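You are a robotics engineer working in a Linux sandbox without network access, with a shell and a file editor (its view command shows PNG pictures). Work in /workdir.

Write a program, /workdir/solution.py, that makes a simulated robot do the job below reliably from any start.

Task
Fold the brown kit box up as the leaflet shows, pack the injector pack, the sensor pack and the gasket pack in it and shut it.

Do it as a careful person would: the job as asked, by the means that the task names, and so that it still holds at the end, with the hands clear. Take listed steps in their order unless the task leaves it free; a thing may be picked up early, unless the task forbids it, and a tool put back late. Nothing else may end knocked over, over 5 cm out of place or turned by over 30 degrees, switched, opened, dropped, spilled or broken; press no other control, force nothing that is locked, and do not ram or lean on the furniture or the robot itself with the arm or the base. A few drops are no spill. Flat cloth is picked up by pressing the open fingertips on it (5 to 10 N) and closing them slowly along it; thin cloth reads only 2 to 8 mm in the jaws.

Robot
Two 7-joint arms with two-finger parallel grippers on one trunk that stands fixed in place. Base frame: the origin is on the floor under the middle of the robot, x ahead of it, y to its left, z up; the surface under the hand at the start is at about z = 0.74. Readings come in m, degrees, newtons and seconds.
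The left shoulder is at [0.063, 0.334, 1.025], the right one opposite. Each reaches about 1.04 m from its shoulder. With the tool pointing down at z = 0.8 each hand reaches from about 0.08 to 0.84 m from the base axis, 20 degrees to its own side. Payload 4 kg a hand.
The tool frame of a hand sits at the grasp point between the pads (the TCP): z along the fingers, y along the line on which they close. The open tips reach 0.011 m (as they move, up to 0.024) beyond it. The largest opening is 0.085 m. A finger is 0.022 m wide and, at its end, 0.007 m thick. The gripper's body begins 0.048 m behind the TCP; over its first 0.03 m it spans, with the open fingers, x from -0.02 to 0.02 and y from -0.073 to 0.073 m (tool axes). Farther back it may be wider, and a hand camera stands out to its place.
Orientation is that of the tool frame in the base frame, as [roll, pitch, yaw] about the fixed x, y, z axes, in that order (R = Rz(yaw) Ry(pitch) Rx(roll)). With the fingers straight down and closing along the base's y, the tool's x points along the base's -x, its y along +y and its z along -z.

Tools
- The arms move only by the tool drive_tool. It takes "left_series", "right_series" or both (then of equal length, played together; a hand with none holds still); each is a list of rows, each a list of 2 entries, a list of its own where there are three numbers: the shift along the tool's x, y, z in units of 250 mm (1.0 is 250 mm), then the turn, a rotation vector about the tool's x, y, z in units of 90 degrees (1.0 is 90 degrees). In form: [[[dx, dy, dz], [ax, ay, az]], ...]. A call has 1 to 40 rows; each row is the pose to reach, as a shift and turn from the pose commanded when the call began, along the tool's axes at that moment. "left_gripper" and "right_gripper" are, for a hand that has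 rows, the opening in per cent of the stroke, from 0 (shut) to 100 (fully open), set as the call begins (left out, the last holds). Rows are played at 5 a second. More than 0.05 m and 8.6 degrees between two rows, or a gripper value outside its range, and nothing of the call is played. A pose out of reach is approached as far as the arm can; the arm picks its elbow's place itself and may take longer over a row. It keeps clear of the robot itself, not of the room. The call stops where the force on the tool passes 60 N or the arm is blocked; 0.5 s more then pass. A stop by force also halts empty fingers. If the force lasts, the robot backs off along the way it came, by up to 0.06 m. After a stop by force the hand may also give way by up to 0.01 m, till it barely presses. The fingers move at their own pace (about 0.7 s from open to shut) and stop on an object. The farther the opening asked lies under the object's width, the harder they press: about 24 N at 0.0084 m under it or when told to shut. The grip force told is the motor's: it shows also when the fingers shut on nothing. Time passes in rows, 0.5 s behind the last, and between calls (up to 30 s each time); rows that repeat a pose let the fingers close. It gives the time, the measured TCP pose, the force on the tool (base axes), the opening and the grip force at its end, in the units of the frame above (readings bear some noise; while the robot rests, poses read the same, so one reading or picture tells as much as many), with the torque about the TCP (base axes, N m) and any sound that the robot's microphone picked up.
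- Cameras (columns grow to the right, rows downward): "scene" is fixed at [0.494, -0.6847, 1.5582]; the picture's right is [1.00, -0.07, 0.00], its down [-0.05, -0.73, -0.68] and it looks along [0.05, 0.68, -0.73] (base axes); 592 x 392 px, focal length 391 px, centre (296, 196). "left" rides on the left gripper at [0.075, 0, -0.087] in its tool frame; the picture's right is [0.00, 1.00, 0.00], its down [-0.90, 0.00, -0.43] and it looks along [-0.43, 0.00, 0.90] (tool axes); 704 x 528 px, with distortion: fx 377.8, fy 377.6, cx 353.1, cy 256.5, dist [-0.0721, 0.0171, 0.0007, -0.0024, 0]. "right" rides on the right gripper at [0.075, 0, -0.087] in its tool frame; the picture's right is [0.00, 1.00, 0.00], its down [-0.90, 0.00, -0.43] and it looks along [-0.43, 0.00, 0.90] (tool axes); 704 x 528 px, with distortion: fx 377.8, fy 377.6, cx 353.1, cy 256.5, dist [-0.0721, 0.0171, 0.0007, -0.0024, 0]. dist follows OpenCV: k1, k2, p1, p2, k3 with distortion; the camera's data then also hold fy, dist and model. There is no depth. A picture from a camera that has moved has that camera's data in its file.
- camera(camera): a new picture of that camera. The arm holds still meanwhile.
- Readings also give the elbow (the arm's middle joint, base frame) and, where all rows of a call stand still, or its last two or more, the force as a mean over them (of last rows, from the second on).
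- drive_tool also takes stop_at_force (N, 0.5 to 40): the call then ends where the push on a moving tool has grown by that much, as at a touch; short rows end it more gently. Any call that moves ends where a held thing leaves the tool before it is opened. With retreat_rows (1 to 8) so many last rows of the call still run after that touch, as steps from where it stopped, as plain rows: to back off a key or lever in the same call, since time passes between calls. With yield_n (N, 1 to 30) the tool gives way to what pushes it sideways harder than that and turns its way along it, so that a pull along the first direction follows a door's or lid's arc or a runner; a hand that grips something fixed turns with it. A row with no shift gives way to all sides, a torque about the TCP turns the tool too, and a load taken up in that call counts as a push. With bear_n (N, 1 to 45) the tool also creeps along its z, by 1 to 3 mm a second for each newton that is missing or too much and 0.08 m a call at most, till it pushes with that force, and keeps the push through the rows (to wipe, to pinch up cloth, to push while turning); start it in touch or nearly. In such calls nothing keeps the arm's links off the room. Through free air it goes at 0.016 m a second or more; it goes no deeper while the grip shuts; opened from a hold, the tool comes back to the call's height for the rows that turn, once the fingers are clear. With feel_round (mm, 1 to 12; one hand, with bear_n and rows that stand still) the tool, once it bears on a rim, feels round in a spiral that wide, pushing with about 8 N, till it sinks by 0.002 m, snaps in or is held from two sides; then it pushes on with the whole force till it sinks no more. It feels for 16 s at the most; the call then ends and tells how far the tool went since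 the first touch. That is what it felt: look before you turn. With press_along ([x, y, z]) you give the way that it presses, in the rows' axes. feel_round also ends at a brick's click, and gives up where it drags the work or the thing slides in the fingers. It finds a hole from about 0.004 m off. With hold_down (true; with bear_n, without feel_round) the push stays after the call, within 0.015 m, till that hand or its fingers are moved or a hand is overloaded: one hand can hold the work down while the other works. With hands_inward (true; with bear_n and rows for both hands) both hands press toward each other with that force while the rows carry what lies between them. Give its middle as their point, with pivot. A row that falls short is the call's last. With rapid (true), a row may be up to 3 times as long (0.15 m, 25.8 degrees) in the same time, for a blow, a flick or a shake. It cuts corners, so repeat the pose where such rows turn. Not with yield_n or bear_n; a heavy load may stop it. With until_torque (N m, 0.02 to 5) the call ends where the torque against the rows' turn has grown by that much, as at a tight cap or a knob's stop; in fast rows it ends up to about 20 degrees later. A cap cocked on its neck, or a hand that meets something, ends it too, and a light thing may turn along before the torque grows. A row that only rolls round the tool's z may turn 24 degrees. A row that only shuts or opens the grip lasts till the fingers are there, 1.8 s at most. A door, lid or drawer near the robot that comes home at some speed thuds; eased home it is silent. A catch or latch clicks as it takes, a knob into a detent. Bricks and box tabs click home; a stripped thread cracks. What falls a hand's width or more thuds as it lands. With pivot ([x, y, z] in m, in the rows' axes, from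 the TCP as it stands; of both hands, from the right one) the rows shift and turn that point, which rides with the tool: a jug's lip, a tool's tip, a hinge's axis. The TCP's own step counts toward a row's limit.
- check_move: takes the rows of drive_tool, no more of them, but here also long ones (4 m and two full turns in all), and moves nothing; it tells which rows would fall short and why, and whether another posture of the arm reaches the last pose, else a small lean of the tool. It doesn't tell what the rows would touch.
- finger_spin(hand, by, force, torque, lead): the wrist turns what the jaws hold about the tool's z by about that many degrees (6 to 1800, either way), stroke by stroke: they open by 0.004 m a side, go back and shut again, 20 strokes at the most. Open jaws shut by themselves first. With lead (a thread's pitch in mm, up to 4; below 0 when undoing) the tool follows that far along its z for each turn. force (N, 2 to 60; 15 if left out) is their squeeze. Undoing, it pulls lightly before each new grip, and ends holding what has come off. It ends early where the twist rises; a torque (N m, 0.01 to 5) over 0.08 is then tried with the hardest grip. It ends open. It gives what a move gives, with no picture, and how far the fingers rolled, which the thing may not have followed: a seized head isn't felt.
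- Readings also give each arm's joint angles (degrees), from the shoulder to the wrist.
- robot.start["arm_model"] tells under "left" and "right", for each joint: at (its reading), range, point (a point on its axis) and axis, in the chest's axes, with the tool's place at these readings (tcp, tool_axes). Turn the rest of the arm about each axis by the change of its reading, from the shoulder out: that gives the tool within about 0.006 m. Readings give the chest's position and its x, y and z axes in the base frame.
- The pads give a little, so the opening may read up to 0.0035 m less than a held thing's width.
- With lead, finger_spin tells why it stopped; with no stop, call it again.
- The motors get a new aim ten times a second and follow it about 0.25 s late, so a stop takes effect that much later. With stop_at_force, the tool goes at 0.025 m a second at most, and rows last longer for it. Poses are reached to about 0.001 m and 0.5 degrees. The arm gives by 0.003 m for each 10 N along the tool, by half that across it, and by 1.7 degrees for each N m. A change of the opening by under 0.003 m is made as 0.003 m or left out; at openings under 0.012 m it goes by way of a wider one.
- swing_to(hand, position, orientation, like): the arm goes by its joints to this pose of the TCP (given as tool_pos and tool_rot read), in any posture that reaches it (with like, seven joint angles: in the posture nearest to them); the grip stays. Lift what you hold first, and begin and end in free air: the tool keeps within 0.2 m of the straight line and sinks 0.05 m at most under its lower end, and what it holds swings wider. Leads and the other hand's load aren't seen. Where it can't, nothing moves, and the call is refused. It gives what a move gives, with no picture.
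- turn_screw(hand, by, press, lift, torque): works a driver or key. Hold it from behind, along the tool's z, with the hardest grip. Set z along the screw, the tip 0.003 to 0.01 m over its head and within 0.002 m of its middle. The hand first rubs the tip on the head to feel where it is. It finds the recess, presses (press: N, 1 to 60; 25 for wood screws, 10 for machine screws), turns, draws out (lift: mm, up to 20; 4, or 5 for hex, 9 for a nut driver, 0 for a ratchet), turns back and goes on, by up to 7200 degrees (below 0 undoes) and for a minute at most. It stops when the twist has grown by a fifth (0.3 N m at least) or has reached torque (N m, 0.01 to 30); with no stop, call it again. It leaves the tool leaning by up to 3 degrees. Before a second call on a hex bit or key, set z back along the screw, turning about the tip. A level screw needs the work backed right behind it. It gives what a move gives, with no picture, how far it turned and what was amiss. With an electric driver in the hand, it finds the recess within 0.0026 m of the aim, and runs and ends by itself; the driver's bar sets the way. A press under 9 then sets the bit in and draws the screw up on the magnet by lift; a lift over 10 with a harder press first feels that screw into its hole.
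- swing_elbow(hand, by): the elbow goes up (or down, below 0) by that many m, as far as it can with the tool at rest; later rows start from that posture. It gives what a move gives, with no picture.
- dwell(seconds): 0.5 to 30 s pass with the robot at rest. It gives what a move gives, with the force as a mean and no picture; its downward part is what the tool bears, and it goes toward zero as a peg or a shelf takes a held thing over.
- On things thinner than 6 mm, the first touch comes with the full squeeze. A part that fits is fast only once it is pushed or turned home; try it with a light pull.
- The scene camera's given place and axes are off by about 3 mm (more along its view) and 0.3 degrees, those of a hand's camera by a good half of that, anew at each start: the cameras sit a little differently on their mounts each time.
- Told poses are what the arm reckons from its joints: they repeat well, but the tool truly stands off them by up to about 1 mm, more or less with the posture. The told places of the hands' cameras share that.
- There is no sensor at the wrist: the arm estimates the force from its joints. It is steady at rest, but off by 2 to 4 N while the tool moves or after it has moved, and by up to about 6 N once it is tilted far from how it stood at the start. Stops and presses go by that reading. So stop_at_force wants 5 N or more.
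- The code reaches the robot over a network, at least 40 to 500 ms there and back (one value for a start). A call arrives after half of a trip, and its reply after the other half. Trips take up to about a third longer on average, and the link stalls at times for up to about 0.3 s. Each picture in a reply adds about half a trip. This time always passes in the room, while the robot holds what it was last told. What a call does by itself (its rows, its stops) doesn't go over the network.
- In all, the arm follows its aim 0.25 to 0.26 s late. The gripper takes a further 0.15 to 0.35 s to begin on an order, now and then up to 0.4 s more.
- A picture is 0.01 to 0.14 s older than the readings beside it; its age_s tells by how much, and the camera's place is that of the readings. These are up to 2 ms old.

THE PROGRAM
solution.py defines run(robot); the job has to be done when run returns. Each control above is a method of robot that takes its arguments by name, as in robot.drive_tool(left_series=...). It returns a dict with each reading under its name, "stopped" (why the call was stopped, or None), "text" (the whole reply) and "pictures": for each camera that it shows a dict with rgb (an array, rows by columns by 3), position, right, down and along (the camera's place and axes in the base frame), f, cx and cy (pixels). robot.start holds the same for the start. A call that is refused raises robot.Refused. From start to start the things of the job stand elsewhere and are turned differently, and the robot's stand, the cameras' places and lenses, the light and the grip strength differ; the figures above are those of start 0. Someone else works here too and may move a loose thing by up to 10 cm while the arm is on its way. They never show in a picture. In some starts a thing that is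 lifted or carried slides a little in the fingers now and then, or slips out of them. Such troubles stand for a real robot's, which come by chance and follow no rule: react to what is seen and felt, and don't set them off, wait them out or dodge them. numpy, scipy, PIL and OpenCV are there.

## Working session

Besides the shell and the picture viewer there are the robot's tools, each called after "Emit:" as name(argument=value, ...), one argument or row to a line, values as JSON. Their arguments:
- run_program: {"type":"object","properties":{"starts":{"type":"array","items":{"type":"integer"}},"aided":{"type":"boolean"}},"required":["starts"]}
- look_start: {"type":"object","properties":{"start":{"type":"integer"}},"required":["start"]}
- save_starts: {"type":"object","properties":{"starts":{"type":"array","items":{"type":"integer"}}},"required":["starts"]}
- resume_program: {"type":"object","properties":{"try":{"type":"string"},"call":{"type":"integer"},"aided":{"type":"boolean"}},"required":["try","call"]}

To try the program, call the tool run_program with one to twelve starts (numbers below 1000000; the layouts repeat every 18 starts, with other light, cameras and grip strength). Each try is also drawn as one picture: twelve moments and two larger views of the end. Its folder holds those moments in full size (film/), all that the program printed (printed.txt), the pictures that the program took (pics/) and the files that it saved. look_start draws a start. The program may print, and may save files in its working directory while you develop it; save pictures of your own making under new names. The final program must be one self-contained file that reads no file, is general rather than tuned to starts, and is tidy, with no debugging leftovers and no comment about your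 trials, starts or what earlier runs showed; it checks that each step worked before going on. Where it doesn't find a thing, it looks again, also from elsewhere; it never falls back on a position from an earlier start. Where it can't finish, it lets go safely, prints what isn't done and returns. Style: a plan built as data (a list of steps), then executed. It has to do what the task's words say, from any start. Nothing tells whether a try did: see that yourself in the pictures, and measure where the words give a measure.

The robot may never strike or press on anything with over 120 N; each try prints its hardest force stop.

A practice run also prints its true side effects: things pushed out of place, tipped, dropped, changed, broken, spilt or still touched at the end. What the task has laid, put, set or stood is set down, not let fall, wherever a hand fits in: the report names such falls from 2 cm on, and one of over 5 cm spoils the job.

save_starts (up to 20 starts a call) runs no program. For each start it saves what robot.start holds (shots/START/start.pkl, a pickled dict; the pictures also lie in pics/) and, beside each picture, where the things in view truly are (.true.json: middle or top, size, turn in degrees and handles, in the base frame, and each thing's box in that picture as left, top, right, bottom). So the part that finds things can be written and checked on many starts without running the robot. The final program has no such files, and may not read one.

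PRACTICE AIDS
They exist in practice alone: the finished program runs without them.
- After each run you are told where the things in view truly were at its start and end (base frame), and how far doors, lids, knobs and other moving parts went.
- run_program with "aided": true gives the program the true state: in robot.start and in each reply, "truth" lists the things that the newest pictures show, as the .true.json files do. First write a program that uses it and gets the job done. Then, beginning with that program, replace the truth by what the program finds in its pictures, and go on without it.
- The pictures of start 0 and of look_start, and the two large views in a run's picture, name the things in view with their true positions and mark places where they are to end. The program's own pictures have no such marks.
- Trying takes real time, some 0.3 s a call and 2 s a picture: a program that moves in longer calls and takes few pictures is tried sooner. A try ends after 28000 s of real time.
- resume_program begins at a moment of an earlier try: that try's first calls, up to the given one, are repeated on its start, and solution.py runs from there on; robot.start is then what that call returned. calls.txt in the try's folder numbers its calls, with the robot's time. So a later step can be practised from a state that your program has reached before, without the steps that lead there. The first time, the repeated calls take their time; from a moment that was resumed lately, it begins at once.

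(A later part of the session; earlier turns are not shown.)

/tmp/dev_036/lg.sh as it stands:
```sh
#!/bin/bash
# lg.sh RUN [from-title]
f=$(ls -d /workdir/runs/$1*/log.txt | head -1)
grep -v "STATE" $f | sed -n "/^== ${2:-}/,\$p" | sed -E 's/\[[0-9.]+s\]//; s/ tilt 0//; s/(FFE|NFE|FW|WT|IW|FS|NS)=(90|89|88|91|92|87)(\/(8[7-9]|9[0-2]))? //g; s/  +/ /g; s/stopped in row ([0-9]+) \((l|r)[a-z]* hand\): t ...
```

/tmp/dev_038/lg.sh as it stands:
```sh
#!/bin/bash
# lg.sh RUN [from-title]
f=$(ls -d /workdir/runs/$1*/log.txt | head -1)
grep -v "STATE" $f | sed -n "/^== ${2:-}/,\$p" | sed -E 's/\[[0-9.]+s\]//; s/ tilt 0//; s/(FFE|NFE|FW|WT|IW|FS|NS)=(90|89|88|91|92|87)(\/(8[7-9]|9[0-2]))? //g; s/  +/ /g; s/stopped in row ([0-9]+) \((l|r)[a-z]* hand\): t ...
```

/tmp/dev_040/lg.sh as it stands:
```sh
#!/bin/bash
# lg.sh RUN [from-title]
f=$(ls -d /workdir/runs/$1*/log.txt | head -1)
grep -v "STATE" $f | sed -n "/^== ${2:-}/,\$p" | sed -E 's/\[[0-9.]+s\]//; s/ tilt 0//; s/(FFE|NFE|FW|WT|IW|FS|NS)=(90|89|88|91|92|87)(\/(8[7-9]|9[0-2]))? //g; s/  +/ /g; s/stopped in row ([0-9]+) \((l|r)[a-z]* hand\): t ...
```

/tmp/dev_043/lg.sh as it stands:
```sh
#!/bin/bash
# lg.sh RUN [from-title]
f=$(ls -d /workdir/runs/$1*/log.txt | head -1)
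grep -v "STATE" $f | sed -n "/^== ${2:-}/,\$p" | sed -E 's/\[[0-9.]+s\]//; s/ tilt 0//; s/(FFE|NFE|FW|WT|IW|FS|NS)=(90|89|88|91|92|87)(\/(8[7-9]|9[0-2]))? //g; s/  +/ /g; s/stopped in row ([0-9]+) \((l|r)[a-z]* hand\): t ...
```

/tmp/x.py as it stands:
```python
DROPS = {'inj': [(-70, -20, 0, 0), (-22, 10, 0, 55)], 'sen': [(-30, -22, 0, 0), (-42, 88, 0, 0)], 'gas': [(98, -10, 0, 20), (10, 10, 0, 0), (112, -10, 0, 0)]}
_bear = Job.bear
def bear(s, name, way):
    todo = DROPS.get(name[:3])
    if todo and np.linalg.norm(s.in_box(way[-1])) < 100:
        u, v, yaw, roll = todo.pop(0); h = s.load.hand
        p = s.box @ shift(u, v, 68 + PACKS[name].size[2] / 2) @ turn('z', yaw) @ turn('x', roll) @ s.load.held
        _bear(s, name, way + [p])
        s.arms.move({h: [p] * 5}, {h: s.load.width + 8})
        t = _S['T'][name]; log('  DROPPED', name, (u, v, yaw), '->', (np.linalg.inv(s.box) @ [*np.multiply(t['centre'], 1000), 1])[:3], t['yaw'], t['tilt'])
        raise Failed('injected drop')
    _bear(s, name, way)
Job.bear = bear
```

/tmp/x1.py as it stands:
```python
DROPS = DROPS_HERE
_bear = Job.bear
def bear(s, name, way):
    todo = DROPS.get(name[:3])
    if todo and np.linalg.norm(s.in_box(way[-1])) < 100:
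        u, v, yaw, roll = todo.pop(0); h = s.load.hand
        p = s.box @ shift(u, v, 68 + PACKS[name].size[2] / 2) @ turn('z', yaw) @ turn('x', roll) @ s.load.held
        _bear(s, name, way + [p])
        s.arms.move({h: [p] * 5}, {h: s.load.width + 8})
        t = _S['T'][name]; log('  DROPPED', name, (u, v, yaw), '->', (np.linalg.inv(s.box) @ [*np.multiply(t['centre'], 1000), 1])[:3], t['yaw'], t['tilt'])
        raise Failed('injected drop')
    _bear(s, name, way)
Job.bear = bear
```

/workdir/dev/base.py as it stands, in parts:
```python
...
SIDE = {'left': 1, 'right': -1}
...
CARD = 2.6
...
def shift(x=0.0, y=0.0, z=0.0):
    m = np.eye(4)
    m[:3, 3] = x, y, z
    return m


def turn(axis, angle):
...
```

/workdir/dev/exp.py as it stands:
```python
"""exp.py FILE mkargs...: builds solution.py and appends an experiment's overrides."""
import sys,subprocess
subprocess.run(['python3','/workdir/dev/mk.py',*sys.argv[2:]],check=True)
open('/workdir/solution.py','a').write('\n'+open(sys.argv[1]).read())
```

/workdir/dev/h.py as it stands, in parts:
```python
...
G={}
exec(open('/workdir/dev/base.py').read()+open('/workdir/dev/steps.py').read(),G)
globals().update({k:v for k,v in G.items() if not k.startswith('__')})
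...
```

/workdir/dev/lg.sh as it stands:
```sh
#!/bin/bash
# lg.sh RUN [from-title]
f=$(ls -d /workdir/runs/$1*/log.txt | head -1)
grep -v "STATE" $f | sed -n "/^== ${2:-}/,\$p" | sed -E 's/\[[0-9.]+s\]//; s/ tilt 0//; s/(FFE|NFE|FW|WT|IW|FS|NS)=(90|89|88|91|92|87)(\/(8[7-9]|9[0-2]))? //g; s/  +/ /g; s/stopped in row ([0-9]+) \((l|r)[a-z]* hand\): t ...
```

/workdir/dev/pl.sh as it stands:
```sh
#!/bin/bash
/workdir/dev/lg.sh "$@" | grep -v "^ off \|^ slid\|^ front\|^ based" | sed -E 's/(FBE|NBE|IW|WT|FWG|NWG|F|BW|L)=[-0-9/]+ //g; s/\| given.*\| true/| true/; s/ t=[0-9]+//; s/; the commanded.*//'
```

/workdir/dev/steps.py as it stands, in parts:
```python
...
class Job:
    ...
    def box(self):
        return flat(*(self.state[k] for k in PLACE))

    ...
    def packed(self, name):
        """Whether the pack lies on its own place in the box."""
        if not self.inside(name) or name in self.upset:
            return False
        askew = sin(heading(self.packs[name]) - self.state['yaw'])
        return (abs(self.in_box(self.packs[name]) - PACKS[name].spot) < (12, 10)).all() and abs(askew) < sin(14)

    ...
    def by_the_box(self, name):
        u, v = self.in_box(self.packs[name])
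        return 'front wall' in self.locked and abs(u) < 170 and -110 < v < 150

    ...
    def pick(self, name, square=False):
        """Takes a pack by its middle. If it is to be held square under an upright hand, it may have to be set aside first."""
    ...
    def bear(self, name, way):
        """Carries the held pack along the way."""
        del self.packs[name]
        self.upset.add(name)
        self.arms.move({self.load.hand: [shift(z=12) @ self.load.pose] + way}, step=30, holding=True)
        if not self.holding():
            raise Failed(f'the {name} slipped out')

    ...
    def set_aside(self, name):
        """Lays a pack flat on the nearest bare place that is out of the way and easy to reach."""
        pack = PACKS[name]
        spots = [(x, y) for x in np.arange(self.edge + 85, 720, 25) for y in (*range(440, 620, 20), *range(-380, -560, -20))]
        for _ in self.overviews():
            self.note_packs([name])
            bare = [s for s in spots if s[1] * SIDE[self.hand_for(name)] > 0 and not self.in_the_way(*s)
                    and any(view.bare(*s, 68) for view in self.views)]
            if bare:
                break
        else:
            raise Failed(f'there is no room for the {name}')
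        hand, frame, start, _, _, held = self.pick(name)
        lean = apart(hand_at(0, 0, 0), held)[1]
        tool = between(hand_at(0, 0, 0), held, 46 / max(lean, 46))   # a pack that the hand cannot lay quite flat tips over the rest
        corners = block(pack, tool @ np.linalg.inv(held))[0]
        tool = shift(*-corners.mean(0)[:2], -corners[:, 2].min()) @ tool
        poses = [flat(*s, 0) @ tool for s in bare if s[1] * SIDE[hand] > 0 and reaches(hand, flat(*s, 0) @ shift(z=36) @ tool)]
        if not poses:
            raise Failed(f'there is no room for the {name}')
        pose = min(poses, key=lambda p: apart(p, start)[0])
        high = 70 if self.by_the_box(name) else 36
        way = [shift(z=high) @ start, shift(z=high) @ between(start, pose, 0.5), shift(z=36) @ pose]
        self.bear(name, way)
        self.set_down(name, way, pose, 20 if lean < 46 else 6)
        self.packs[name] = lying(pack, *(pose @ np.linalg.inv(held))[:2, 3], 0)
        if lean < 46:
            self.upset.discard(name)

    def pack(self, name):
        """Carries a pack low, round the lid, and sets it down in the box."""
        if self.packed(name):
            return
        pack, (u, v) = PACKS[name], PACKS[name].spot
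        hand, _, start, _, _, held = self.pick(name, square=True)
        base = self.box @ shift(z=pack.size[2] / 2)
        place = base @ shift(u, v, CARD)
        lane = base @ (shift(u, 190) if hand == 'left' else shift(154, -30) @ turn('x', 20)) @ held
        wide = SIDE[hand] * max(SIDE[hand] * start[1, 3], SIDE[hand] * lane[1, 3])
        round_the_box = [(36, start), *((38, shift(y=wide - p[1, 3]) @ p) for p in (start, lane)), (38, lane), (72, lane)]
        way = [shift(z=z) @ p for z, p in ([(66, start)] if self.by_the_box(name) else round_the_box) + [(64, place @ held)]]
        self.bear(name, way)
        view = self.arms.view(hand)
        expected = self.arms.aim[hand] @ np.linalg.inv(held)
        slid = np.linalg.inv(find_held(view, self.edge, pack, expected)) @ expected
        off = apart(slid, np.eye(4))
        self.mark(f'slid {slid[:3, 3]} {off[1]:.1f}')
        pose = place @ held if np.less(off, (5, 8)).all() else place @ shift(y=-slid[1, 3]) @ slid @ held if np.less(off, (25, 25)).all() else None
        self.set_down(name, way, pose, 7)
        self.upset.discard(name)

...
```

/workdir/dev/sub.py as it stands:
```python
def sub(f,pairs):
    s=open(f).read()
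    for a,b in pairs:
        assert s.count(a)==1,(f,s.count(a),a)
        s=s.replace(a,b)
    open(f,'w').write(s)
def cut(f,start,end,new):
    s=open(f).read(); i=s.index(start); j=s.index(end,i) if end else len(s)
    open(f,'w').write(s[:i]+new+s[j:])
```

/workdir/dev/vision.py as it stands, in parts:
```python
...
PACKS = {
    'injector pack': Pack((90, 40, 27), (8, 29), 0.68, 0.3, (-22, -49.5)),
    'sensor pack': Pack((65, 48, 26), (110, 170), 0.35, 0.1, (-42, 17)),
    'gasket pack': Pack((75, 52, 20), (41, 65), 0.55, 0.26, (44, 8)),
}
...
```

```bash
cd /workdir; cat > /tmp/e11.py <<'E'
exec(open('/workdir/dev/sub.py').read())
cut('/workdir/dev/steps.py','    def pack(self, name):','        self.bear(name, way)\n        view','''    def pack(self, name):
        """Carries a pack low round the lid and end first over a wall, and sets it down in the box."""
        if self.packed(name):
            return
        pack, (u, v) = PACKS[name], PACKS[name].spot
        hand, _, start, _, _, held = self.pick(name, square=True)
        base = self.box @ shift(z=pack.size[2] / 2)
        place = base @ shift(u, v, CARD)
        if hand == 'left':
            outside, inside = (base @ shift(u, y) @ turn('z', 90) @ held for y in (170, 25))
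        else:
            outside, inside = base @ shift(154, -30) @ turn('x', 20) @ held, place @ held
        wide = SIDE[hand] * max(SIDE[hand] * start[1, 3], SIDE[hand] * outside[1, 3])
        round_the_box = [(36, start), *((38, shift(y=wide - p[1, 3]) @ p) for p in (start, outside)), (38, outside), (72, outside), (66, inside)]
        way = [shift(z=z) @ p for z, p in ([(66, start)] if self.by_the_box(name) else round_the_box) + [(64, place @ held)]]
''')
E
python3 /tmp/e11.py; CL=35 python3 dev/fake.py 2>&1 | cut -c1-200; sed "s/DROPS_HERE/{'inj': [(-22, 83, 90, 0), (-22, 70, 90, 0), (-22, 98, 90, 0)], 'sen': [(-42, 76, 90, 0), (-42, 88, 90, 0), (-42, 55, 90, 0)], 'gas': [(98, -10, 0, 14), (10, 10, 0, 0), (112, -10, 0, 16)]}/; s/_bear(s, name, way + \[p\])/_bear(s, name, way[:-2] + [p])/" /tmp/x1.py > /tmp/x.py; python3 dev/exp.py /tmp/x.py "resume=049_start46:pack the inj" "last=pack the gasket pack"
```

```text
--- 0 edge 403 The box is folded, packed and shut.
   t=529 calls=183 gas>[ 488. -440.] inj>[713. 460.] inj>[511.  -0.] sen>[491.  66.] gas>[577.  57.]
--- 1 edge 353 The box is folded, packed and shut.
   t=504 calls=172 gas>[ 513. -380.] inj>[461.  10.] sen>[441.  76.] gas>[527.  67.]
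--- 2 edge 353 The box is folded, packed and shut.
   t=531 calls=184 inj>[588. 480.] sen>[463. 440.] inj>[461.  10.] sen>[441.  76.] gas>[527.  67.]
--- 3 edge 403 The box is folded, packed and shut.
   t=528 calls=183 sen>[513. 460.] inj>[709. 440.] inj>[511.  -0.] sen>[491.  66.] gas>[577.  57.]
--- 4 edge 303 The box is folded, packed and shut.
   t=498 calls=171 sen>[388. 440.] inj>[411.  20.] sen>[391.  86.] gas>[477.  77.]
--- 5 edge 353 The box is folded, packed and shut.
   t=523 calls=181 gas>[ 538. -380.] inj>[686. 520.] inj>[461.  10.] sen>[441.  76.] gas>[527.  67.]
--- 6 edge 303 The box is folded, packed and shut.
   t=508 calls=173 sen>[413. 440.] inj>[411.  20.] sen>[391.  86.] gas>[477.  77.]
--- 7 edge 453 The box is folded, packed and shut.
   t=506 calls=172 inj>[563. 440.] inj>[561. -10.] sen>[541.  57.] gas>[627.  48.]
--- 8 edge 403 The box is folded, packed and shut.
   t=532 calls=183 inj>[688. 440.] sen>[513. 440.] inj>[511.  -0.] sen>[491.  66.] gas>[577.  57.]
--- 9 edge 403 The box is folded, packed and shut.
   t=508 calls=174 gas>[ 563. -440.] inj>[511.  -0.] sen>[491.  66.] gas>[577.  57.]
--- 10 edge 353 The box is folded, packed and shut.
   t=485 calls=163 inj>[461.  10.] sen>[441.  76.] gas>[527.  67.]
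--- 11 edge 353 The box is folded, packed and shut.
   t=523 calls=182 sen>[438. 520.] gas>[ 538. -380.] inj>[461.  10.] sen>[441.  76.] gas>[527.  67.]
--- 12 edge 403 The box is folded, packed and shut.
   t=522 calls=181 inj>[707. 540.] inj>[511.  -0.] sen>[491.  66.] gas>[ 709. -380.] gas>[577.  57.]
--- 13 edge 353 The box is folded, packed and shut.
   t=533 calls=185 inj>[638. 480.] sen>[488. 440.] inj>[461.  10.] sen>[441.  76.] gas>[527.  67.]
--- 14 edge 403 The box is folded, packed and shut.
   t=530 calls=182 inj>[663. 440.] sen>[488. 440.] inj>[511.  -0.] sen>[491.  66.] gas>[577.  57.]
--- 15 edge 453 The box is folded, packed and shut.
   t=525 calls=181 inj>[688. 440.] sen>[563. 440.] inj>[561. -10.] sen>[541.  57.] gas>[627.  48.]
--- 16 edge 403 The box is folded, packed and shut.
   t=512 calls=173 sen>[638. 440.] inj>[511.  -0.] sen>[491.  66.] gas>[577.  57.]
--- 17 edge 403 The box is folded, packed and shut.
   t=508 calls=174 sen>[538. 460.] inj>[511.  -0.] sen>[491.  66.] gas>[577.  57.]
resume 049_start46 call 195
1325 lines
```

Emit:
resume_program(
  try="049_start46",
  call=195,
  aided=true,
)

```text
start 46: the program ran to its end; ended at 617 s after 80 calls; force stops 0; side effects: none; picture: runs/057_start46/film.png
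truly, at the start (base frame, m): brown kit box middle [0.569, 0.06, 0.741], turned -177.0 degrees; injector pack middle [0.703, 0.377, 0.753], turned 29.0 degrees; brown kit box inside top [0.569, 0.058, 0.743], turned -177.0 degrees; sensor pack middle [0.554, 0.41, 0.753], turned -2.0 degrees; gasket pack middle [0.678, -0.412, 0.75], turned -141.0 degrees; brown kit box inner wall middle [0.56, 0.232, 0.741], turned to -0.0 degrees (shut 90.0, open 0.0); brown kit box wall top middle [0.562, 0.203, 0.741], turned to -0.0 degrees (shut 90.0, open 0.0); brown kit box front wall middle [0.563, 0.173, 0.741], turned to -0.0 degrees (shut 90.0, open 0.0); brown kit box right lid wing middle [0.462, -0.17, 0.741], turned to 0.0 degrees (shut 90.0, open 0.0); brown kit box right back ear middle [0.446, -0.059, 0.741], turned to 0.0 degrees (shut 90.0, open 0.0); brown kit box left front ear middle [0.691, 0.178, 0.741], turned to -0.0 degrees (shut 90.0, open 0.0); brown kit box right front ear middle [0.435, 0.166, 0.741], turned to -0.0 degrees (shut 90.0, open 0.0); brown kit box lid middle [0.579, -0.161, 0.741], turned to 0.0 degrees (shut 90.0, open 0.0); brown kit box back wall middle [0.574, -0.053, 0.741], turned to -0.0 degrees (shut 90.0, open 0.0); brown kit box right side middle [0.441, 0.054, 0.741], turned to 0.0 degrees (shut 90.0, open 0.0); brown kit box lid flap middle [0.585, -0.265, 0.741], turned to 0.0 degrees (shut 90.0, open 0.0)
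truly, at the end (base frame, m): brown kit box middle [0.483, 0.059, 0.741], turned 180.0 degrees; injector pack middle [0.512, 0.44, 0.753], turned -179.0 degrees; brown kit box inside top [0.483, 0.057, 0.743], turned 180.0 degrees; sensor pack middle [0.588, 0.499, 0.753], turned 0.0 degrees; gasket pack middle [0.678, -0.412, 0.75], turned -141.0 degrees; brown kit box wall top middle [0.483, 0.142, 0.795], turned to 87.1 degrees (shut 90.0, open 0.0); brown kit box left front ear middle [0.556, 0.142, 0.768], turned to 89.6 degrees (shut 90.0, open 0.0); brown kit box front wall middle [0.483, 0.145, 0.768], turned to 89.5 degrees (shut 90.0, open 0.0); brown kit box inner wall middle [0.483, 0.138, 0.769], turned to 92.1 degrees (shut 90.0, open 0.0); brown kit box right front ear middle [0.411, 0.142, 0.768], turned to 89.6 degrees (shut 90.0, open 0.0); brown kit box left side middle [0.585, 0.058, 0.768], turned to 89.3 degrees (shut 90.0, open 0.0); brown kit box lid flap middle [0.481, -0.217, 0.87], turned to 58.7 degrees (shut 90.0, open 0.0); brown kit box right side middle [0.381, 0.059, 0.768], turned to 89.8 degrees (shut 90.0, open 0.0)
truly, parts that move: brown kit box inner wall turns from 90 (shut) to 0 (open) degrees: -0 at the start, -0 to 92.7 on the way, 92.1 at the end; brown kit box wall top turns from 90 (shut) to 0 (open) degrees: -0 at the start, -0 to 87.8 on the way, 87.1 at the end; brown kit box front wall turns from 90 (shut) to 0 (open) degrees: -0 at the start, -0 to 89.5 on the way, 89.5 at the end; brown kit box right lid wing turns from 90 (shut) to 0 (open) degrees: 0 at the start, 0 to 97.1 on the way, 97.1 at the end; brown kit box right back ear turns from 90 (shut) to 0 (open) degrees: 0 at the start, 0 to 86.4 on the way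, 86.4 at the end; brown kit box left front ear turns from 90 (shut) to 0 (open) degrees: -0 at the start, -0 to 89.6 on the way, 89.6 at the end; brown kit box right front ear turns from 90 (shut) to 0 (open) degrees: -0 at the start, -0 to 89.6 on the way, 89.6 at the end; brown kit box lid turns from 90 (shut) to 0 (open) degrees: 0 at the start, -1.5 to 0 on the way, -1.5 at the end
pack the injector pack: injected drop
pack the injector pack: a pose was out of reach
pack the injector pack: a pose was out of reach
pack the injector pack: a pose was out of reach
pack the injector pack: a pose was out of reach
Stopped (pack the injector pack). Not done: pack the injector pack; pack the sensor pack; pack the gasket pack
```

```bash
cd /workdir; dev/pl.sh 057 | tail -n +11 | grep -v "^ held #[0-9]* box\|^ packs\|^ down\|^ fit" | cut -c1-130
```

```text
 DROPPED injector pack (-22, 83, 90) -> [-17. 123.2 41. ] 84.0 44
>> pack the injector pack: injected drop
 tumbled #240 [467.2 182.4 783.6] yaw 83 pitch 44 roll -2 | true [468. 182. 781.] 84.0 44
 held #244 [466.1 182.2 782.9] yaw -97 pitch -44 roll 2 | true [467. 183. 781.] 84.0 44
 ! #247 left hand out of reach, approached as far as the arm can: row 6 (row 6: joint 6 at its end (1 is at the shoulder); short b
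>> pack the injector pack: a pose was out of reach
 ! #249 left hand out of reach, approached as far as the arm can: row 1 (row 1: joint 6 at its end (1 is at the shoulder); short b
 ! #251 left hand out of reach, approached as far as the arm can: row 1 (row 1: joint 6 at its end (1 is at the shoulder); short b
 ! #253 left hand out of reach, approached as far as the arm can: row 1 (row 1: joint 6 at its end (1 is at the shoulder); short b
>> pack the injector pack: a pose was out of reach
 ! #255 left hand out of reach, approached as far as the arm can: row 1 (row 1: joint 6 at its end (1 is at the shoulder); short b
 ! #257 left hand out of reach, approached as far as the arm can: row 1 (row 1: joint 6 at its end (1 is at the shoulder); short b
 ! #259 left hand out of reach, approached as far as the arm can: row 1 (row 1: joint 6 at its end (1 is at the shoulder); short b
>> pack the injector pack: a pose was out of reach
 ! #261 left hand out of reach, approached as far as the arm can: row 1 (row 1: joint 6 at its end (1 is at the shoulder); short b
 ! #262 right hand out of reach, approached as far as the arm can: row 5 (row 5: joint 6 at its end (1 is at the shoulder); short 
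 ! #263 left hand out of reach, approached as far as the arm can: row 1 (row 1: joint 6 at its end (1 is at the shoulder); short b
 ! #265 left hand out of reach, approached as far as the arm can: row 1 (row 1: joint 6 at its end (1 is at the shoulder); short b
>> pack the injector pack: a pose was out of reach
 ! #267 left hand out of reach, approached as far as the arm can: row 1 (row 1: joint 6 at its end (1 is at the shoulder); short b
 ! #268 right hand out of reach, approached as far as the arm can: row 1 (row 1: joint 6 at its end (1 is at the shoulder); short 
 ! #269 left hand out of reach, approached as far as the arm can: row 1 (row 1: joint 6 at its end (1 is at the shoulder); short b
 ! #272 left hand out of reach, approached as far as the arm can: row 1 (row 1: joint 6 at its end (1 is at the shoulder); short b
 ! #273 right hand out of reach, approached as far as the arm can: row 1 (row 1: joint 6 at its end (1 is at the shoulder); short 
 ! #274 left hand out of reach, approached as far as the arm can: row 1 (row 1: joint 6 at its end (1 is at the shoulder); short b
>> Stopped (pack the injector pack). Not done: pack the injector pack; pack the sensor pack; pack the gasket pack
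```

```bash
cd /workdir; ls; wc -l dev/*.py; cat dev/base.py
```

```text
dev
keep
pics
runs
shots
solution.py
start0
   229 dev/base.py
   109 dev/dbg.py
    42 dev/ev.py
     4 dev/exp.py
    37 dev/fake.py
    29 dev/geo.py
     8 dev/grid.py
    32 dev/h.py
   104 dev/iksim.py
    31 dev/kin.py
    24 dev/lib0.py
    83 dev/lib1.py
    21 dev/mk.py
   335 dev/old_steps.py
    18 dev/ortho.py
    55 dev/plan.py
    50 dev/real.py
    23 dev/seq.py
   217 dev/sim.py
   634 dev/steps.py
     9 dev/sub.py
   295 dev/vision.py
    32 dev/vt.py
  2421 total
import re
from collections import namedtuple

import cv2
import numpy as np
from scipy.spatial.transform import Rotation

HANDS = ('left', 'right')
SIDE = {'left': 1, 'right': -1}
OTHER = {'left': 'right', 'right': 'left'}
TABLE = 740.0
CARD = 2.6
TIP = 23.6
PAD = 11.0
SHOULDER = np.array([63.0, 334.0, 1025.0])
WRIST = 306.0
REACH = (262.0, 722.0)
POSTURE = [0, 30, 0, 85, 0, 70, 0]
GENTLE = 12


# ---------------------------------------------------------------- frames (mm, degrees)

def sin(a):
    return np.sin(np.radians(a))


def cos(a):
    return np.cos(np.radians(a))


def shift(x=0.0, y=0.0, z=0.0):
    m = np.eye(4)
    m[:3, 3] = x, y, z
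    return m


def turn(axis, angle):
    i, j = {'x': (1, 2), 'y': (2, 0), 'z': (0, 1)}[axis]
    m = np.eye(4)
    m[i, i] = m[j, j] = cos(angle)
    m[j, i] = sin(angle)
    m[i, j] = -m[j, i]
    return m


def flat(x, y, yaw):
    """A frame that lies on the table."""
    return shift(x, y, TABLE) @ turn('z', yaw)


def heading(frame):
    return np.degrees(np.arctan2(frame[1, 0], frame[0, 0]))


def tip_depth(gap):
    """How far the fingertips stand beyond the TCP at this opening."""
    return np.sqrt(57.5 ** 2 - (gap / 2 - 5.6) ** 2) - 33.6


def hand_at(x, y, z, lean=0.0, side=0.0, spin=0.0, gap=0.0, point=(0.0, 0.0)):
    """Tool pose with a point of the fingertips at x, y, z. The wrist leans toward +x by
    lean and toward +y by side; with spin 0 the jaws close along y and the camera is at +x."""
    return (shift(x, y, z) @ turn('y', lean) @ turn('x', -side) @ turn('z', spin) @ turn('x', 180)
            @ shift(-point[0], -point[1], -tip_depth(gap)))


def between(a, b, t):
    m = np.eye(4)
    spin = Rotation.from_matrix(a[:3, :3].T @ b[:3, :3]).as_rotvec()
    m[:3, :3] = a[:3, :3] @ Rotation.from_rotvec(spin * t).as_matrix()
    m[:3, 3] = a[:3, 3] + (b[:3, 3] - a[:3, 3]) * t
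    return m


def apart(a, b):
    """Distance and angle between two poses."""
    return (np.linalg.norm(a[:3, 3] - b[:3, 3]),
            np.degrees(Rotation.from_matrix(a[:3, :3].T @ b[:3, :3]).magnitude()))


def fill(last, poses, step):
    """The poses with enough others between them for the rows of a move."""
    out = []
    for pose in poses:
        distance, angle = apart(last, pose)
        n = int(max(1, np.ceil(distance / step), np.ceil(angle / 8.4)))
        out += [between(last, pose, i / n) for i in range(1, n + 1)]
        last = pose
    return out


def arm_span(hand, pose):
    """From the shoulder to the wrist."""
    return (pose @ [0, 0, -WRIST, 1])[:3] - SHOULDER * [1, SIDE[hand], 1]


def reaches(hand, pose):
    return REACH[0] < np.linalg.norm(arm_span(hand, pose)) < REACH[1]


def within_reach(hand, pose):
    """The pose, shifted ahead or back as far as the arm needs."""
    span = arm_span(hand, pose)
    ahead = np.sqrt(np.maximum(np.square(REACH) - span[1] ** 2 - span[2] ** 2, 0))
    return shift(np.clip(span[0], *ahead) - span[0]) @ pose


class Failed(Exception):
    pass


# ---------------------------------------------------------------- arms

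class Arms:
    """Moves the hands through poses given in the base frame."""

    def __init__(self, robot):
        self.robot = robot
        self.now = robot.start
        self.aim = {h: self.pose(h) for h in HANDS}
        self.mount = {h: np.zeros(3) for h in HANDS}

    def pose(self, hand):
        m = shift(*np.multiply(self.now[hand + '_tool_pos'], 1000))
        m[:3, :3] = Rotation.from_euler('xyz', self.now[hand + '_tool_rot'], degrees=True).as_matrix()
        return m

    def gap(self, hand):
        return self.now[hand + '_finger_gap'] * 1000

    def move(self, ways, gaps=None, step=48.0, holding=False, **options):
        """Plays ways, a list of poses for each hand that moves, and sets the jaws to gaps as it begins."""
        gaps = gaps or {}
        ways = {h: ways.get(h, [self.aim[h]]) for h in HANDS if h in ways or h in gaps}
        while ways:
            ways = {h: fill(self.aim[h], way, step) for h, way in ways.items()}
            count = max(map(len, ways.values()))
            ways = {h: way + way[-1:] * (count - len(way)) for h, way in ways.items()}
            call = {h + '_gripper': min(100.0, g / 0.85) for h, g in gaps.items()}
            for h, way in ways.items():
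                call[h + '_series'] = [[list(m[:3, 3] / 250), list(Rotation.from_matrix(m[:3, :3]).as_rotvec() / (np.pi / 2))]
                                       for m in np.linalg.inv(self.aim[h]) @ np.array(way[:40])]
            self.now = self.robot.drive_tool(**call, **options)
            self.note()
            gaps, done, stop = {}, min(count, 40), self.now['stopped']
            if 'out of reach' in self.now['text']:
                self.aim = {h: self.pose(h) for h in HANDS}
                raise Failed('a pose was out of reach')
            if stop:
                self.aim = {h: self.pose(h) for h in HANDS}
                if holding or 'held thing' not in stop:
                    raise Failed(stop)
                done = min(count - 1, int(re.search(r'row (\d+)', self.now['text']).group(1)))
            else:
                self.aim.update({h: way[done - 1] for h, way in ways.items()})
            ways = {h: way[done:] for h, way in ways.items() if done < count}

    def tried(self, ways, gaps=None, **options):
        """A move that may end early. Tells whether it went all the way."""
        try:
            self.move(ways, gaps, **options)
        except Failed:
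            return False
        return True

    def firm(self, poses, rounds=2):
        """Corrects the hands' aims by what the arms give under load."""
        for _ in range(rounds):
            lags = {h: p[:3, 3] - self.pose(h)[:3, 3] for h, p in poses.items()}
            if max(map(np.linalg.norm, lags.values())) > 1.2:
                self.move({h: [shift(*lag) @ self.aim[h]] for h, lag in lags.items()})

    def swing(self, hand, pose):
        """Takes the hand to a pose with the elbow up."""
        angles = Rotation.from_matrix(pose[:3, :3]).as_euler('xyz', degrees=True)
        try:
            self.now = self.robot.swing_to(hand=hand, position=list(pose[:3, 3] / 1000), orientation=list(angles), like=POSTURE)
        except self.robot.Refused as refusal:
            raise Failed(str(refusal))
        self.aim = {h: self.pose(h) for h in HANDS}

    def upright(self, hand):
        """Whether the elbow is over the arm and the wrist is not turned over."""
        joints = np.array(self.now[hand + '_joint angles'])
        return joints[5] > -20 and abs(joints[[0, 2, 4]]).max() < 110 and abs(joints[6]) < 170

    def settle(self, hand):
        """The elbow wanders from move to move. This brings it back to the top."""
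        joints = self.now[hand + '_joint angles']
        if joints[1] < 0 or abs(joints[2] * sin(joints[1])) > 8:
            self.swing(hand, self.aim[hand])

    def view(self, hand):
        """A picture from the resting hand. In free air it stands as commanded, which corrects an aim that a stop has blurred."""
        if np.greater(apart(self.pose(hand), self.aim[hand]), (1.8, 0.9)).any():
            self.aim[hand] = self.pose(hand)
        return View(self.robot.camera(camera=hand)['pictures'][hand], self.mount[hand])

    def note(self):
        pass

    def wait(self, seconds):
        self.now = self.robot.dwell(seconds=seconds)

    def raised(self, hand, height):
        """The hand's pose, lifted so that the TCP is at least this high over the table."""
        return shift(z=max(0.0, TABLE + height - self.aim[hand][2, 3])) @ self.aim[hand]

    def stages(self, hand, pose, height):
        """A way up, across and down to a pose. The wrist never spins through the half turn."""
        start = self.raised(hand, height)
        end = shift(z=max(0.0, TABLE + height - pose[2, 3])) @ pose
        middle = between(start, end, 0.5)
        a, b = heading(start), heading(end)
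        if abs(a - b) > 150:
            middle[:3, :3] = hand_at(0, 0, 0, spin=(a + b) / 2)[:3, :3]
        return [self.aim[hand], within_reach(hand, start), middle, within_reach(hand, end), pose]

    def travel(self, poses, height, then=None, gaps=None):
        """Takes the hands to these poses at a safe height, in step with each other, and on through those in then."""
        stages = {h: self.stages(h, p, height) for h, p in poses.items()}
        ways = {h: [] for h in poses}
        for i in range(4):
            rows = max(len(fill(s[i], [s[i + 1]], 46)) for s in stages.values())
            for h, s in stages.items():
                way = [between(s[i], s[i + 1], (row + 1) / rows) for row in range(rows)]
                ways[h] += [within_reach(h, p) for p in way] if i in (1, 2) else way
        self.move({h: way + (then or {}).get(h, []) for h, way in ways.items()}, gaps)
```

```bash
cd /workdir; cat dev/plan.py; cat dev/mk.py; cat dev/dbg.py
```

```text
# ---------------------------------------------------------------- the plan

# station: where the box has to lie (its middle's distance from the table's edge, and its y at a near and at a far table). wanted: the range that each
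# crease has to rest in afterwards, or a pack that has to lie in the box. moves: other creases that the step disturbs.
Step = namedtuple('Step', 'title action station wanted how moves', defaults=(None, {}, {}, ()))
FAR_STATION, NEAR_STATION, FLAP_STATION = (48, 120, 120), (120, 120, 90), (55, 40, 80)
FRONT_STATION, PACK_STATION = (55, 115, 80), (130, 70, 40)

PLAN = [
    Step('find the things', Job.survey),
    Step('look at the blank', Job.look),
    Step('true the cameras', Job.calibrate),
    Step('fold the far side up', Job.fold, FAR_STATION, {'far side': (82, 97)},
         dict(panel='far side', hand='left', hinge=(101.5, 35), outward=0, length=53, angle=149, most=154, pin=(0, -45),
              lean=(20, 22), side=30, spin=0, seesaw=True, firm=3, hold=5), ('far front ear', 'far back ear')),
    Step('fold the near side up', Job.fold, NEAR_STATION, {'near side': (82, 97)},
         dict(panel='near side', hand='right', hinge=(-101.5, -30), outward=180, length=53, angle=151, most=156,
              pin=(-20, 45, 10, 30), press=11, firm=3, hold=5), ('near front ear', 'near back ear')),
    Step('turn two ears in', Job.turn_ears, NEAR_STATION, {'near front ear': (76, 100), 'far back ear': (76, 104)},
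         dict(left='near front ear', right='far back ear')),
    Step('turn the other ears in', Job.turn_ears, NEAR_STATION, {'far front ear': (76, 100), 'near back ear': (76, 104)},
         dict(left='far front ear', right='near back ear')),
    Step('fold the front wall up', Job.fold, FRONT_STATION, {'front wall': (36, 80)},
         dict(panel='front wall', hand='left', hinge=(0, 86.5), outward=90, length=51.7, angle=225, most=225,
              pin=(10, -20, 0, -18, -90), lean=(40, 0), depth=(14, 14), spin=-90, across=-50, beyond=22,
              links=((53.1, 90), (6.2, 97)), back=150)),
    Step('roll the inner wall in', Job.roll_front, None, {'front wall': (84, 96)}),
    Step('take the front as locked', Job.lock_front),
    Step('fold the back wall up', Job.raise_back, NEAR_STATION, {'lid slope': (24, 120)}, moves=('back wall', 'lid')),
    Step('fold the far wing in', Job.fold, FAR_STATION, {'far wing': (87, 108)},
         dict(panel='far wing', hand='right', hinge=(96.5, -245), outward=0, length=45.8, angle=166, most=174, pin=(0, -180),
              lean=(20, 8), depth=(17, 8), side=-30, spin=0, seesaw=True)),
    Step('fold the near wing in', Job.fold, NEAR_STATION, {'near wing': (87, 108)},
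         dict(panel='near wing', hand='left', hinge=(-96.5, -220), outward=180, length=45.8, angle=170, most=176,
              pin=(10, -270, 10, -30), press=11, lean=(22, 8), depth=(17, 8))),
    Step('fold the tuck flap in', Job.fold, FLAP_STATION, {'flap': (44, 78)},
         dict(panel='flap', hand='right', hinge=(0, -303), outward=-90, length=47, angle=108, most=135, pin=(10, -185, 0, 20, 90),
              lean=(40, 25), depth=(14, 11), spin=90, across=60, beyond=19)),
    *[Step(f'pack the {name}', Job.pack, PACK_STATION, {name: None}, dict(name=name)) for name in PACKS],
    Step('shut the lid', Job.shut, PACK_STATION, {'back wall': (82, 96), 'lid': (86, 100)}),
]


def run(robot):
    job = Job(robot)
    for number, step in enumerate(PLAN):
        try:
            job.carry_out(step)
        except (Failed, robot.Refused) as failure:
            job.let_go()
            print(f'Stopped ({failure}). Not done:', '; '.join(s.title for s in PLAN[number:]))
            return
    print('The box is folded, packed and shut.')
"""mk.py [last=TITLE] [resume=RUN:TITLE]  builds solution.py with the logging harness; mk.py final builds it without."""
import sys,re,glob
src=''.join(open(f'/workdir/dev/{n}.py').read() for n in ('base','vision','steps','plan'))
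a=dict(x.split('=',1) for x in sys.argv[1:] if '=' in x)
if 'final' in sys.argv:
    src=re.sub(r'\n *def (mark|note)\(self(, tag)?\):\n *pass\n','',src)
    src=re.sub(r'^ *self\.(mark\(.*\)|note\(\))\n','',src,flags=re.M)
else:
    src+=open('/workdir/dev/dbg.py').read()
    if 'last' in a: src+=f'LAST = {a["last"]!r}\n'
    if 'resume' in a:
        run,title=a['resume'].split(':'); d=glob.glob(f'/workdir/runs/{run}*')[0]
        L=open(d+'/log.txt').read().split('\n'); i=[k for k,l in enumerate(L) if l.startswith('== '+title)][0]
        full=re.match(r'== (.*) #(\d+)',L[i]); call=int(full.group(2))
        C={int(l.split()[0]):l.split()[-1] for l in open(d+'/calls.txt') if l.strip()}
        while C[call]=='camera': call-=1
        src+=f'RESUME = ({full.group(1)!r}, {L[i+1].split("STATE ")[1]}, {call})\n'
        print('resume',d.split('/')[-1],'call',call)
compile(src,'solution.py','exec')
open('/workdir/solution.py','w').write(src)
print(len(src.split('\n')),'lines')


# ======== development only ========
import pickle, time as _time, traceback, builtins
np.set_printoptions(precision=1, suppress=True, linewidth=220)
_LOG = open('log.txt', 'w', buffering=1)
_JL = open('joints.txt', 'w', buffering=1)
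_S = dict(T={}, vis={}, shots=[], calls=0, job=None)
def log(*a): builtins.print(*a, file=_LOG)
def print(*a): builtins.print(*a); log('>>', *a)
def _nm(t): return t['name'].replace('brown kit box', '').strip().replace('left', 'far').replace('right', 'near').replace('lid wing', 'wing').replace('lid flap', 'flap')
def _short(k): return {'far wing': 'FWG', 'near wing': 'NWG'}.get(k) or ''.join(w[0] for w in k.split()).upper()
def _take(r):
    _S['vis'] = {_nm(t): t for t in r.get('truth', [])}; _S['T'].update(_S['vis'])
def _true_box():
    t = _S['T'].get('')
    if not t: return None
    c = np.array(t['centre']) * 1000
    tilt = t['tilt'] if t['tilt'] > 12 else 0
    return flat(c[0], c[1], t['yaw'] % 360 - 180) @ shift(y=86.5 * (1 - cos(tilt)) + 1.3 * sin(tilt))
class _Robot:
    def __init__(s, r): s.r = r; s.start = r.start; s.Refused = r.Refused; _take(r.start)
    def __getattr__(s, name):
        def call(**kw):
            _S['calls'] += 1
            try: r = getattr(s.r, name)(**kw)
            except s.r.Refused as e:
                log(f'  !! refused {name}: {e}'); raise
            _take(r)
            if name == 'camera':
                p = r['pictures'][kw['camera']]
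                j = _S['job']
                _S['shots'].append(dict(p, rgb=None, call=_S['calls'], truth=r.get('truth'), hand=kw['camera'], state=dict(j.state), edge=j.edge, locked=set(j.locked)))
                _S['shots'][-1]['rgb'] = cv2.imencode('.png', p['rgb'][:, :, ::-1])[1]
                with open('shots.pkl', 'ab') as f: pickle.dump(_S['shots'][-1], f)
                _S['shots'][-1]['rgb'] = None
            else:
                builtins.print(_S['calls'], name[:5], *[np.round(r[h + '_joint angles']).astype(int) for h in HANDS], file=_JL)
                for l in r['text'].split('\n'):
                    if l.strip() and not any(k in l for k in ('mean force', 'time:', '_tool_', '_wrist_', '_moment', '_finger_', '_joint a', '_elbow', 'chest', 'stops so far', 'joints allow')): log(f'  ! #{_S["calls"]}', l[:260])
            return r
        return call
def _mark(s, tag):
    n = s.arms.now; b = _true_box(); B = s.box[:3, :3].T if 'x' in s.state else np.eye(3)
    where = f'box {(np.linalg.inv(s.box) @ b)[:2, 3]} {heading(b) - heading(s.box):.1f} tilt {_S["T"][""]["tilt"]}' if b is not None and 'x' in s.state else ''
    log(f'  {tag:6s} #{_S["calls"]} t={n["time"]:.0f}', ' '.join(f'{_short(k)}={t["now"]:.0f}' for k, t in sorted(_S['vis'].items()) if abs(t.get('now', 0)) > 1), where,
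        *[f'{h[0]}{np.round(B @ n[h + "_wrist_force"]).astype(int)}g{s.arms.gap(h):.1f}' for h in HANDS])
Job.mark = _mark
def _wrap(name, after):
    old = getattr(Job, name)
    def new(s, *a, **k):
        r = old(s, *a, **k); after(s, r, *a, **k); return r
    setattr(Job, name, new)
_view = Arms.view
def _v(s, hand):
    d = apart(s.pose(hand), s.aim[hand])
    if d[0] > 1.5 or d[1] > 0.8: log(f'  off    #{_S["calls"]} {hand} {(s.pose(hand) - s.aim[hand])[:3, 3]} {d[1]:.1f}')
    return _view(s, hand)
Arms.view = _v
_find_box = find_box
def find_box(views, edge, state, scanned=(), refined=()):
    t0 = _time.process_time(); r = _find_box(views, edge, state, scanned, refined); T = _S['T']; b = _true_box()
    V = {}
    for sh in _S['shots'][-len(views):]: V.update({_nm(t): t for t in sh['truth'] or []})
    if r is None: log(f'  fit    #{_S["calls"]} NONE', 'true', None if b is None else (b[:2, 3], heading(b)))
    else: log(f'  fit    #{_S["calls"]} t={_S["job"].arms.now["time"]:.0f} {r["fit"]:.2f} at ({r["x"] - edge:.0f},{r["y"]:.0f},{r["yaw"]:.1f})' + ' ONLID' * int(r['on lid']), '' if b is None else f'err ({r["x"] - b[0, 3]:.1f},{r["y"] - b[1, 3]:.1f},{r["yaw"] - heading(b):.1f})',
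        ' '.join(f'{_short(k)}={r[k]:.0f}' + (f'/{V[k]["now"]:.0f}' if k in V else '') for k in HINGES if abs(r[k]) > 3 or abs(V.get(k, {}).get('now', 0)) > 3), f'[{_time.process_time() - t0:.1f}s]')
    return r
def _packs(s, r, names=PACKS):
    out = []
    for n in r:
        f = s.packs[n]; t = _S['T'].get(n)
        e = np.r_[f[:2, 3] - np.array(t["centre"][:2]) * 1000, (heading(f) - t["yaw"] + 90) % 180 - 90] if t else np.zeros(3)
        if abs(e).max() > 3 or len(names) == 1: out.append(f'{n[:3]} {f[:2, 3]} e{e}')
    if out: log('  packs ', ' | '.join(out))
_wrap('note_packs', _packs)
def _fr(f): return f'{f[:3, 3]} yaw {heading(f):.0f} pitch {np.degrees(np.arcsin(-f[2, 0])):.0f} roll {np.degrees(np.arcsin(f[2, 1])):.0f}'
def _pk(name):
    old = globals()[name]
    def new(view, edge, pack, given):
        r = old(view, edge, pack, given); t = _S['T'].get([n for n, p in PACKS.items() if p is pack][0], {})
        log(f'  {name[5:]} #{_S["calls"]}', _fr(r), '| given', _fr(given), '| true', np.multiply(t.get('centre', 0), 1000), t.get('yaw'), t.get('tilt'))
        return r
    globals()[name] = new
_pk('find_held'); _pk('find_tumbled')
_carry_out = Job.carry_out
def _co(s, step):
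    builtins.print('==', step.title, file=_JL); log(f'== {step.title} #{_S["calls"]} t={s.arms.now["time"]:.0f} edge={s.edge}'); _S['job'] = s
    pickle.dump(dict(state=s.state, locked=s.locked, edge=s.edge, packs=s.packs), open(f'at_{_S["calls"]}_{PLAN.index(step)}.pkl', 'wb')) if 0 else None
    log('   STATE', repr(dict(mount={h: [round(float(v), 1) for v in m] for h, m in s.arms.mount.items()}, state={k: round(float(v), 1) for k, v in s.state.items()}, locked=sorted(s.locked), edge=s.edge and float(s.edge), packs={k: [round(float(v), 1) for v in (*f[:2, 3], heading(f))] for k, f in s.packs.items()})))
    _carry_out(s, step)
Job.carry_out = _co
_run = run
RESUME = None
def run(robot):
    global PLAN
    if RESUME:
        first, saved, call = RESUME
        _S['calls'] = call
        init = Job.__init__
        def again(s, r):
            init(s, r); s.arms.mount = {h: np.array(m) for h, m in saved.get('mount', s.arms.mount).items()}; s.state = {'on lid': 0, **saved['state']}; s.locked = set(saved['locked']); s.edge = saved['edge']; s.packs = {k: lying(PACKS[k], *v) for k, v in saved['packs'].items()}
        Job.__init__ = again
        PLAN = PLAN[[s.title for s in PLAN].index(first):]
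    if LAST: PLAN = PLAN[:[s.title for s in PLAN].index(LAST) + 1]
    try: _run(_Robot(robot))
    except Exception:
        log(traceback.format_exc()); raise
LAST = None
```

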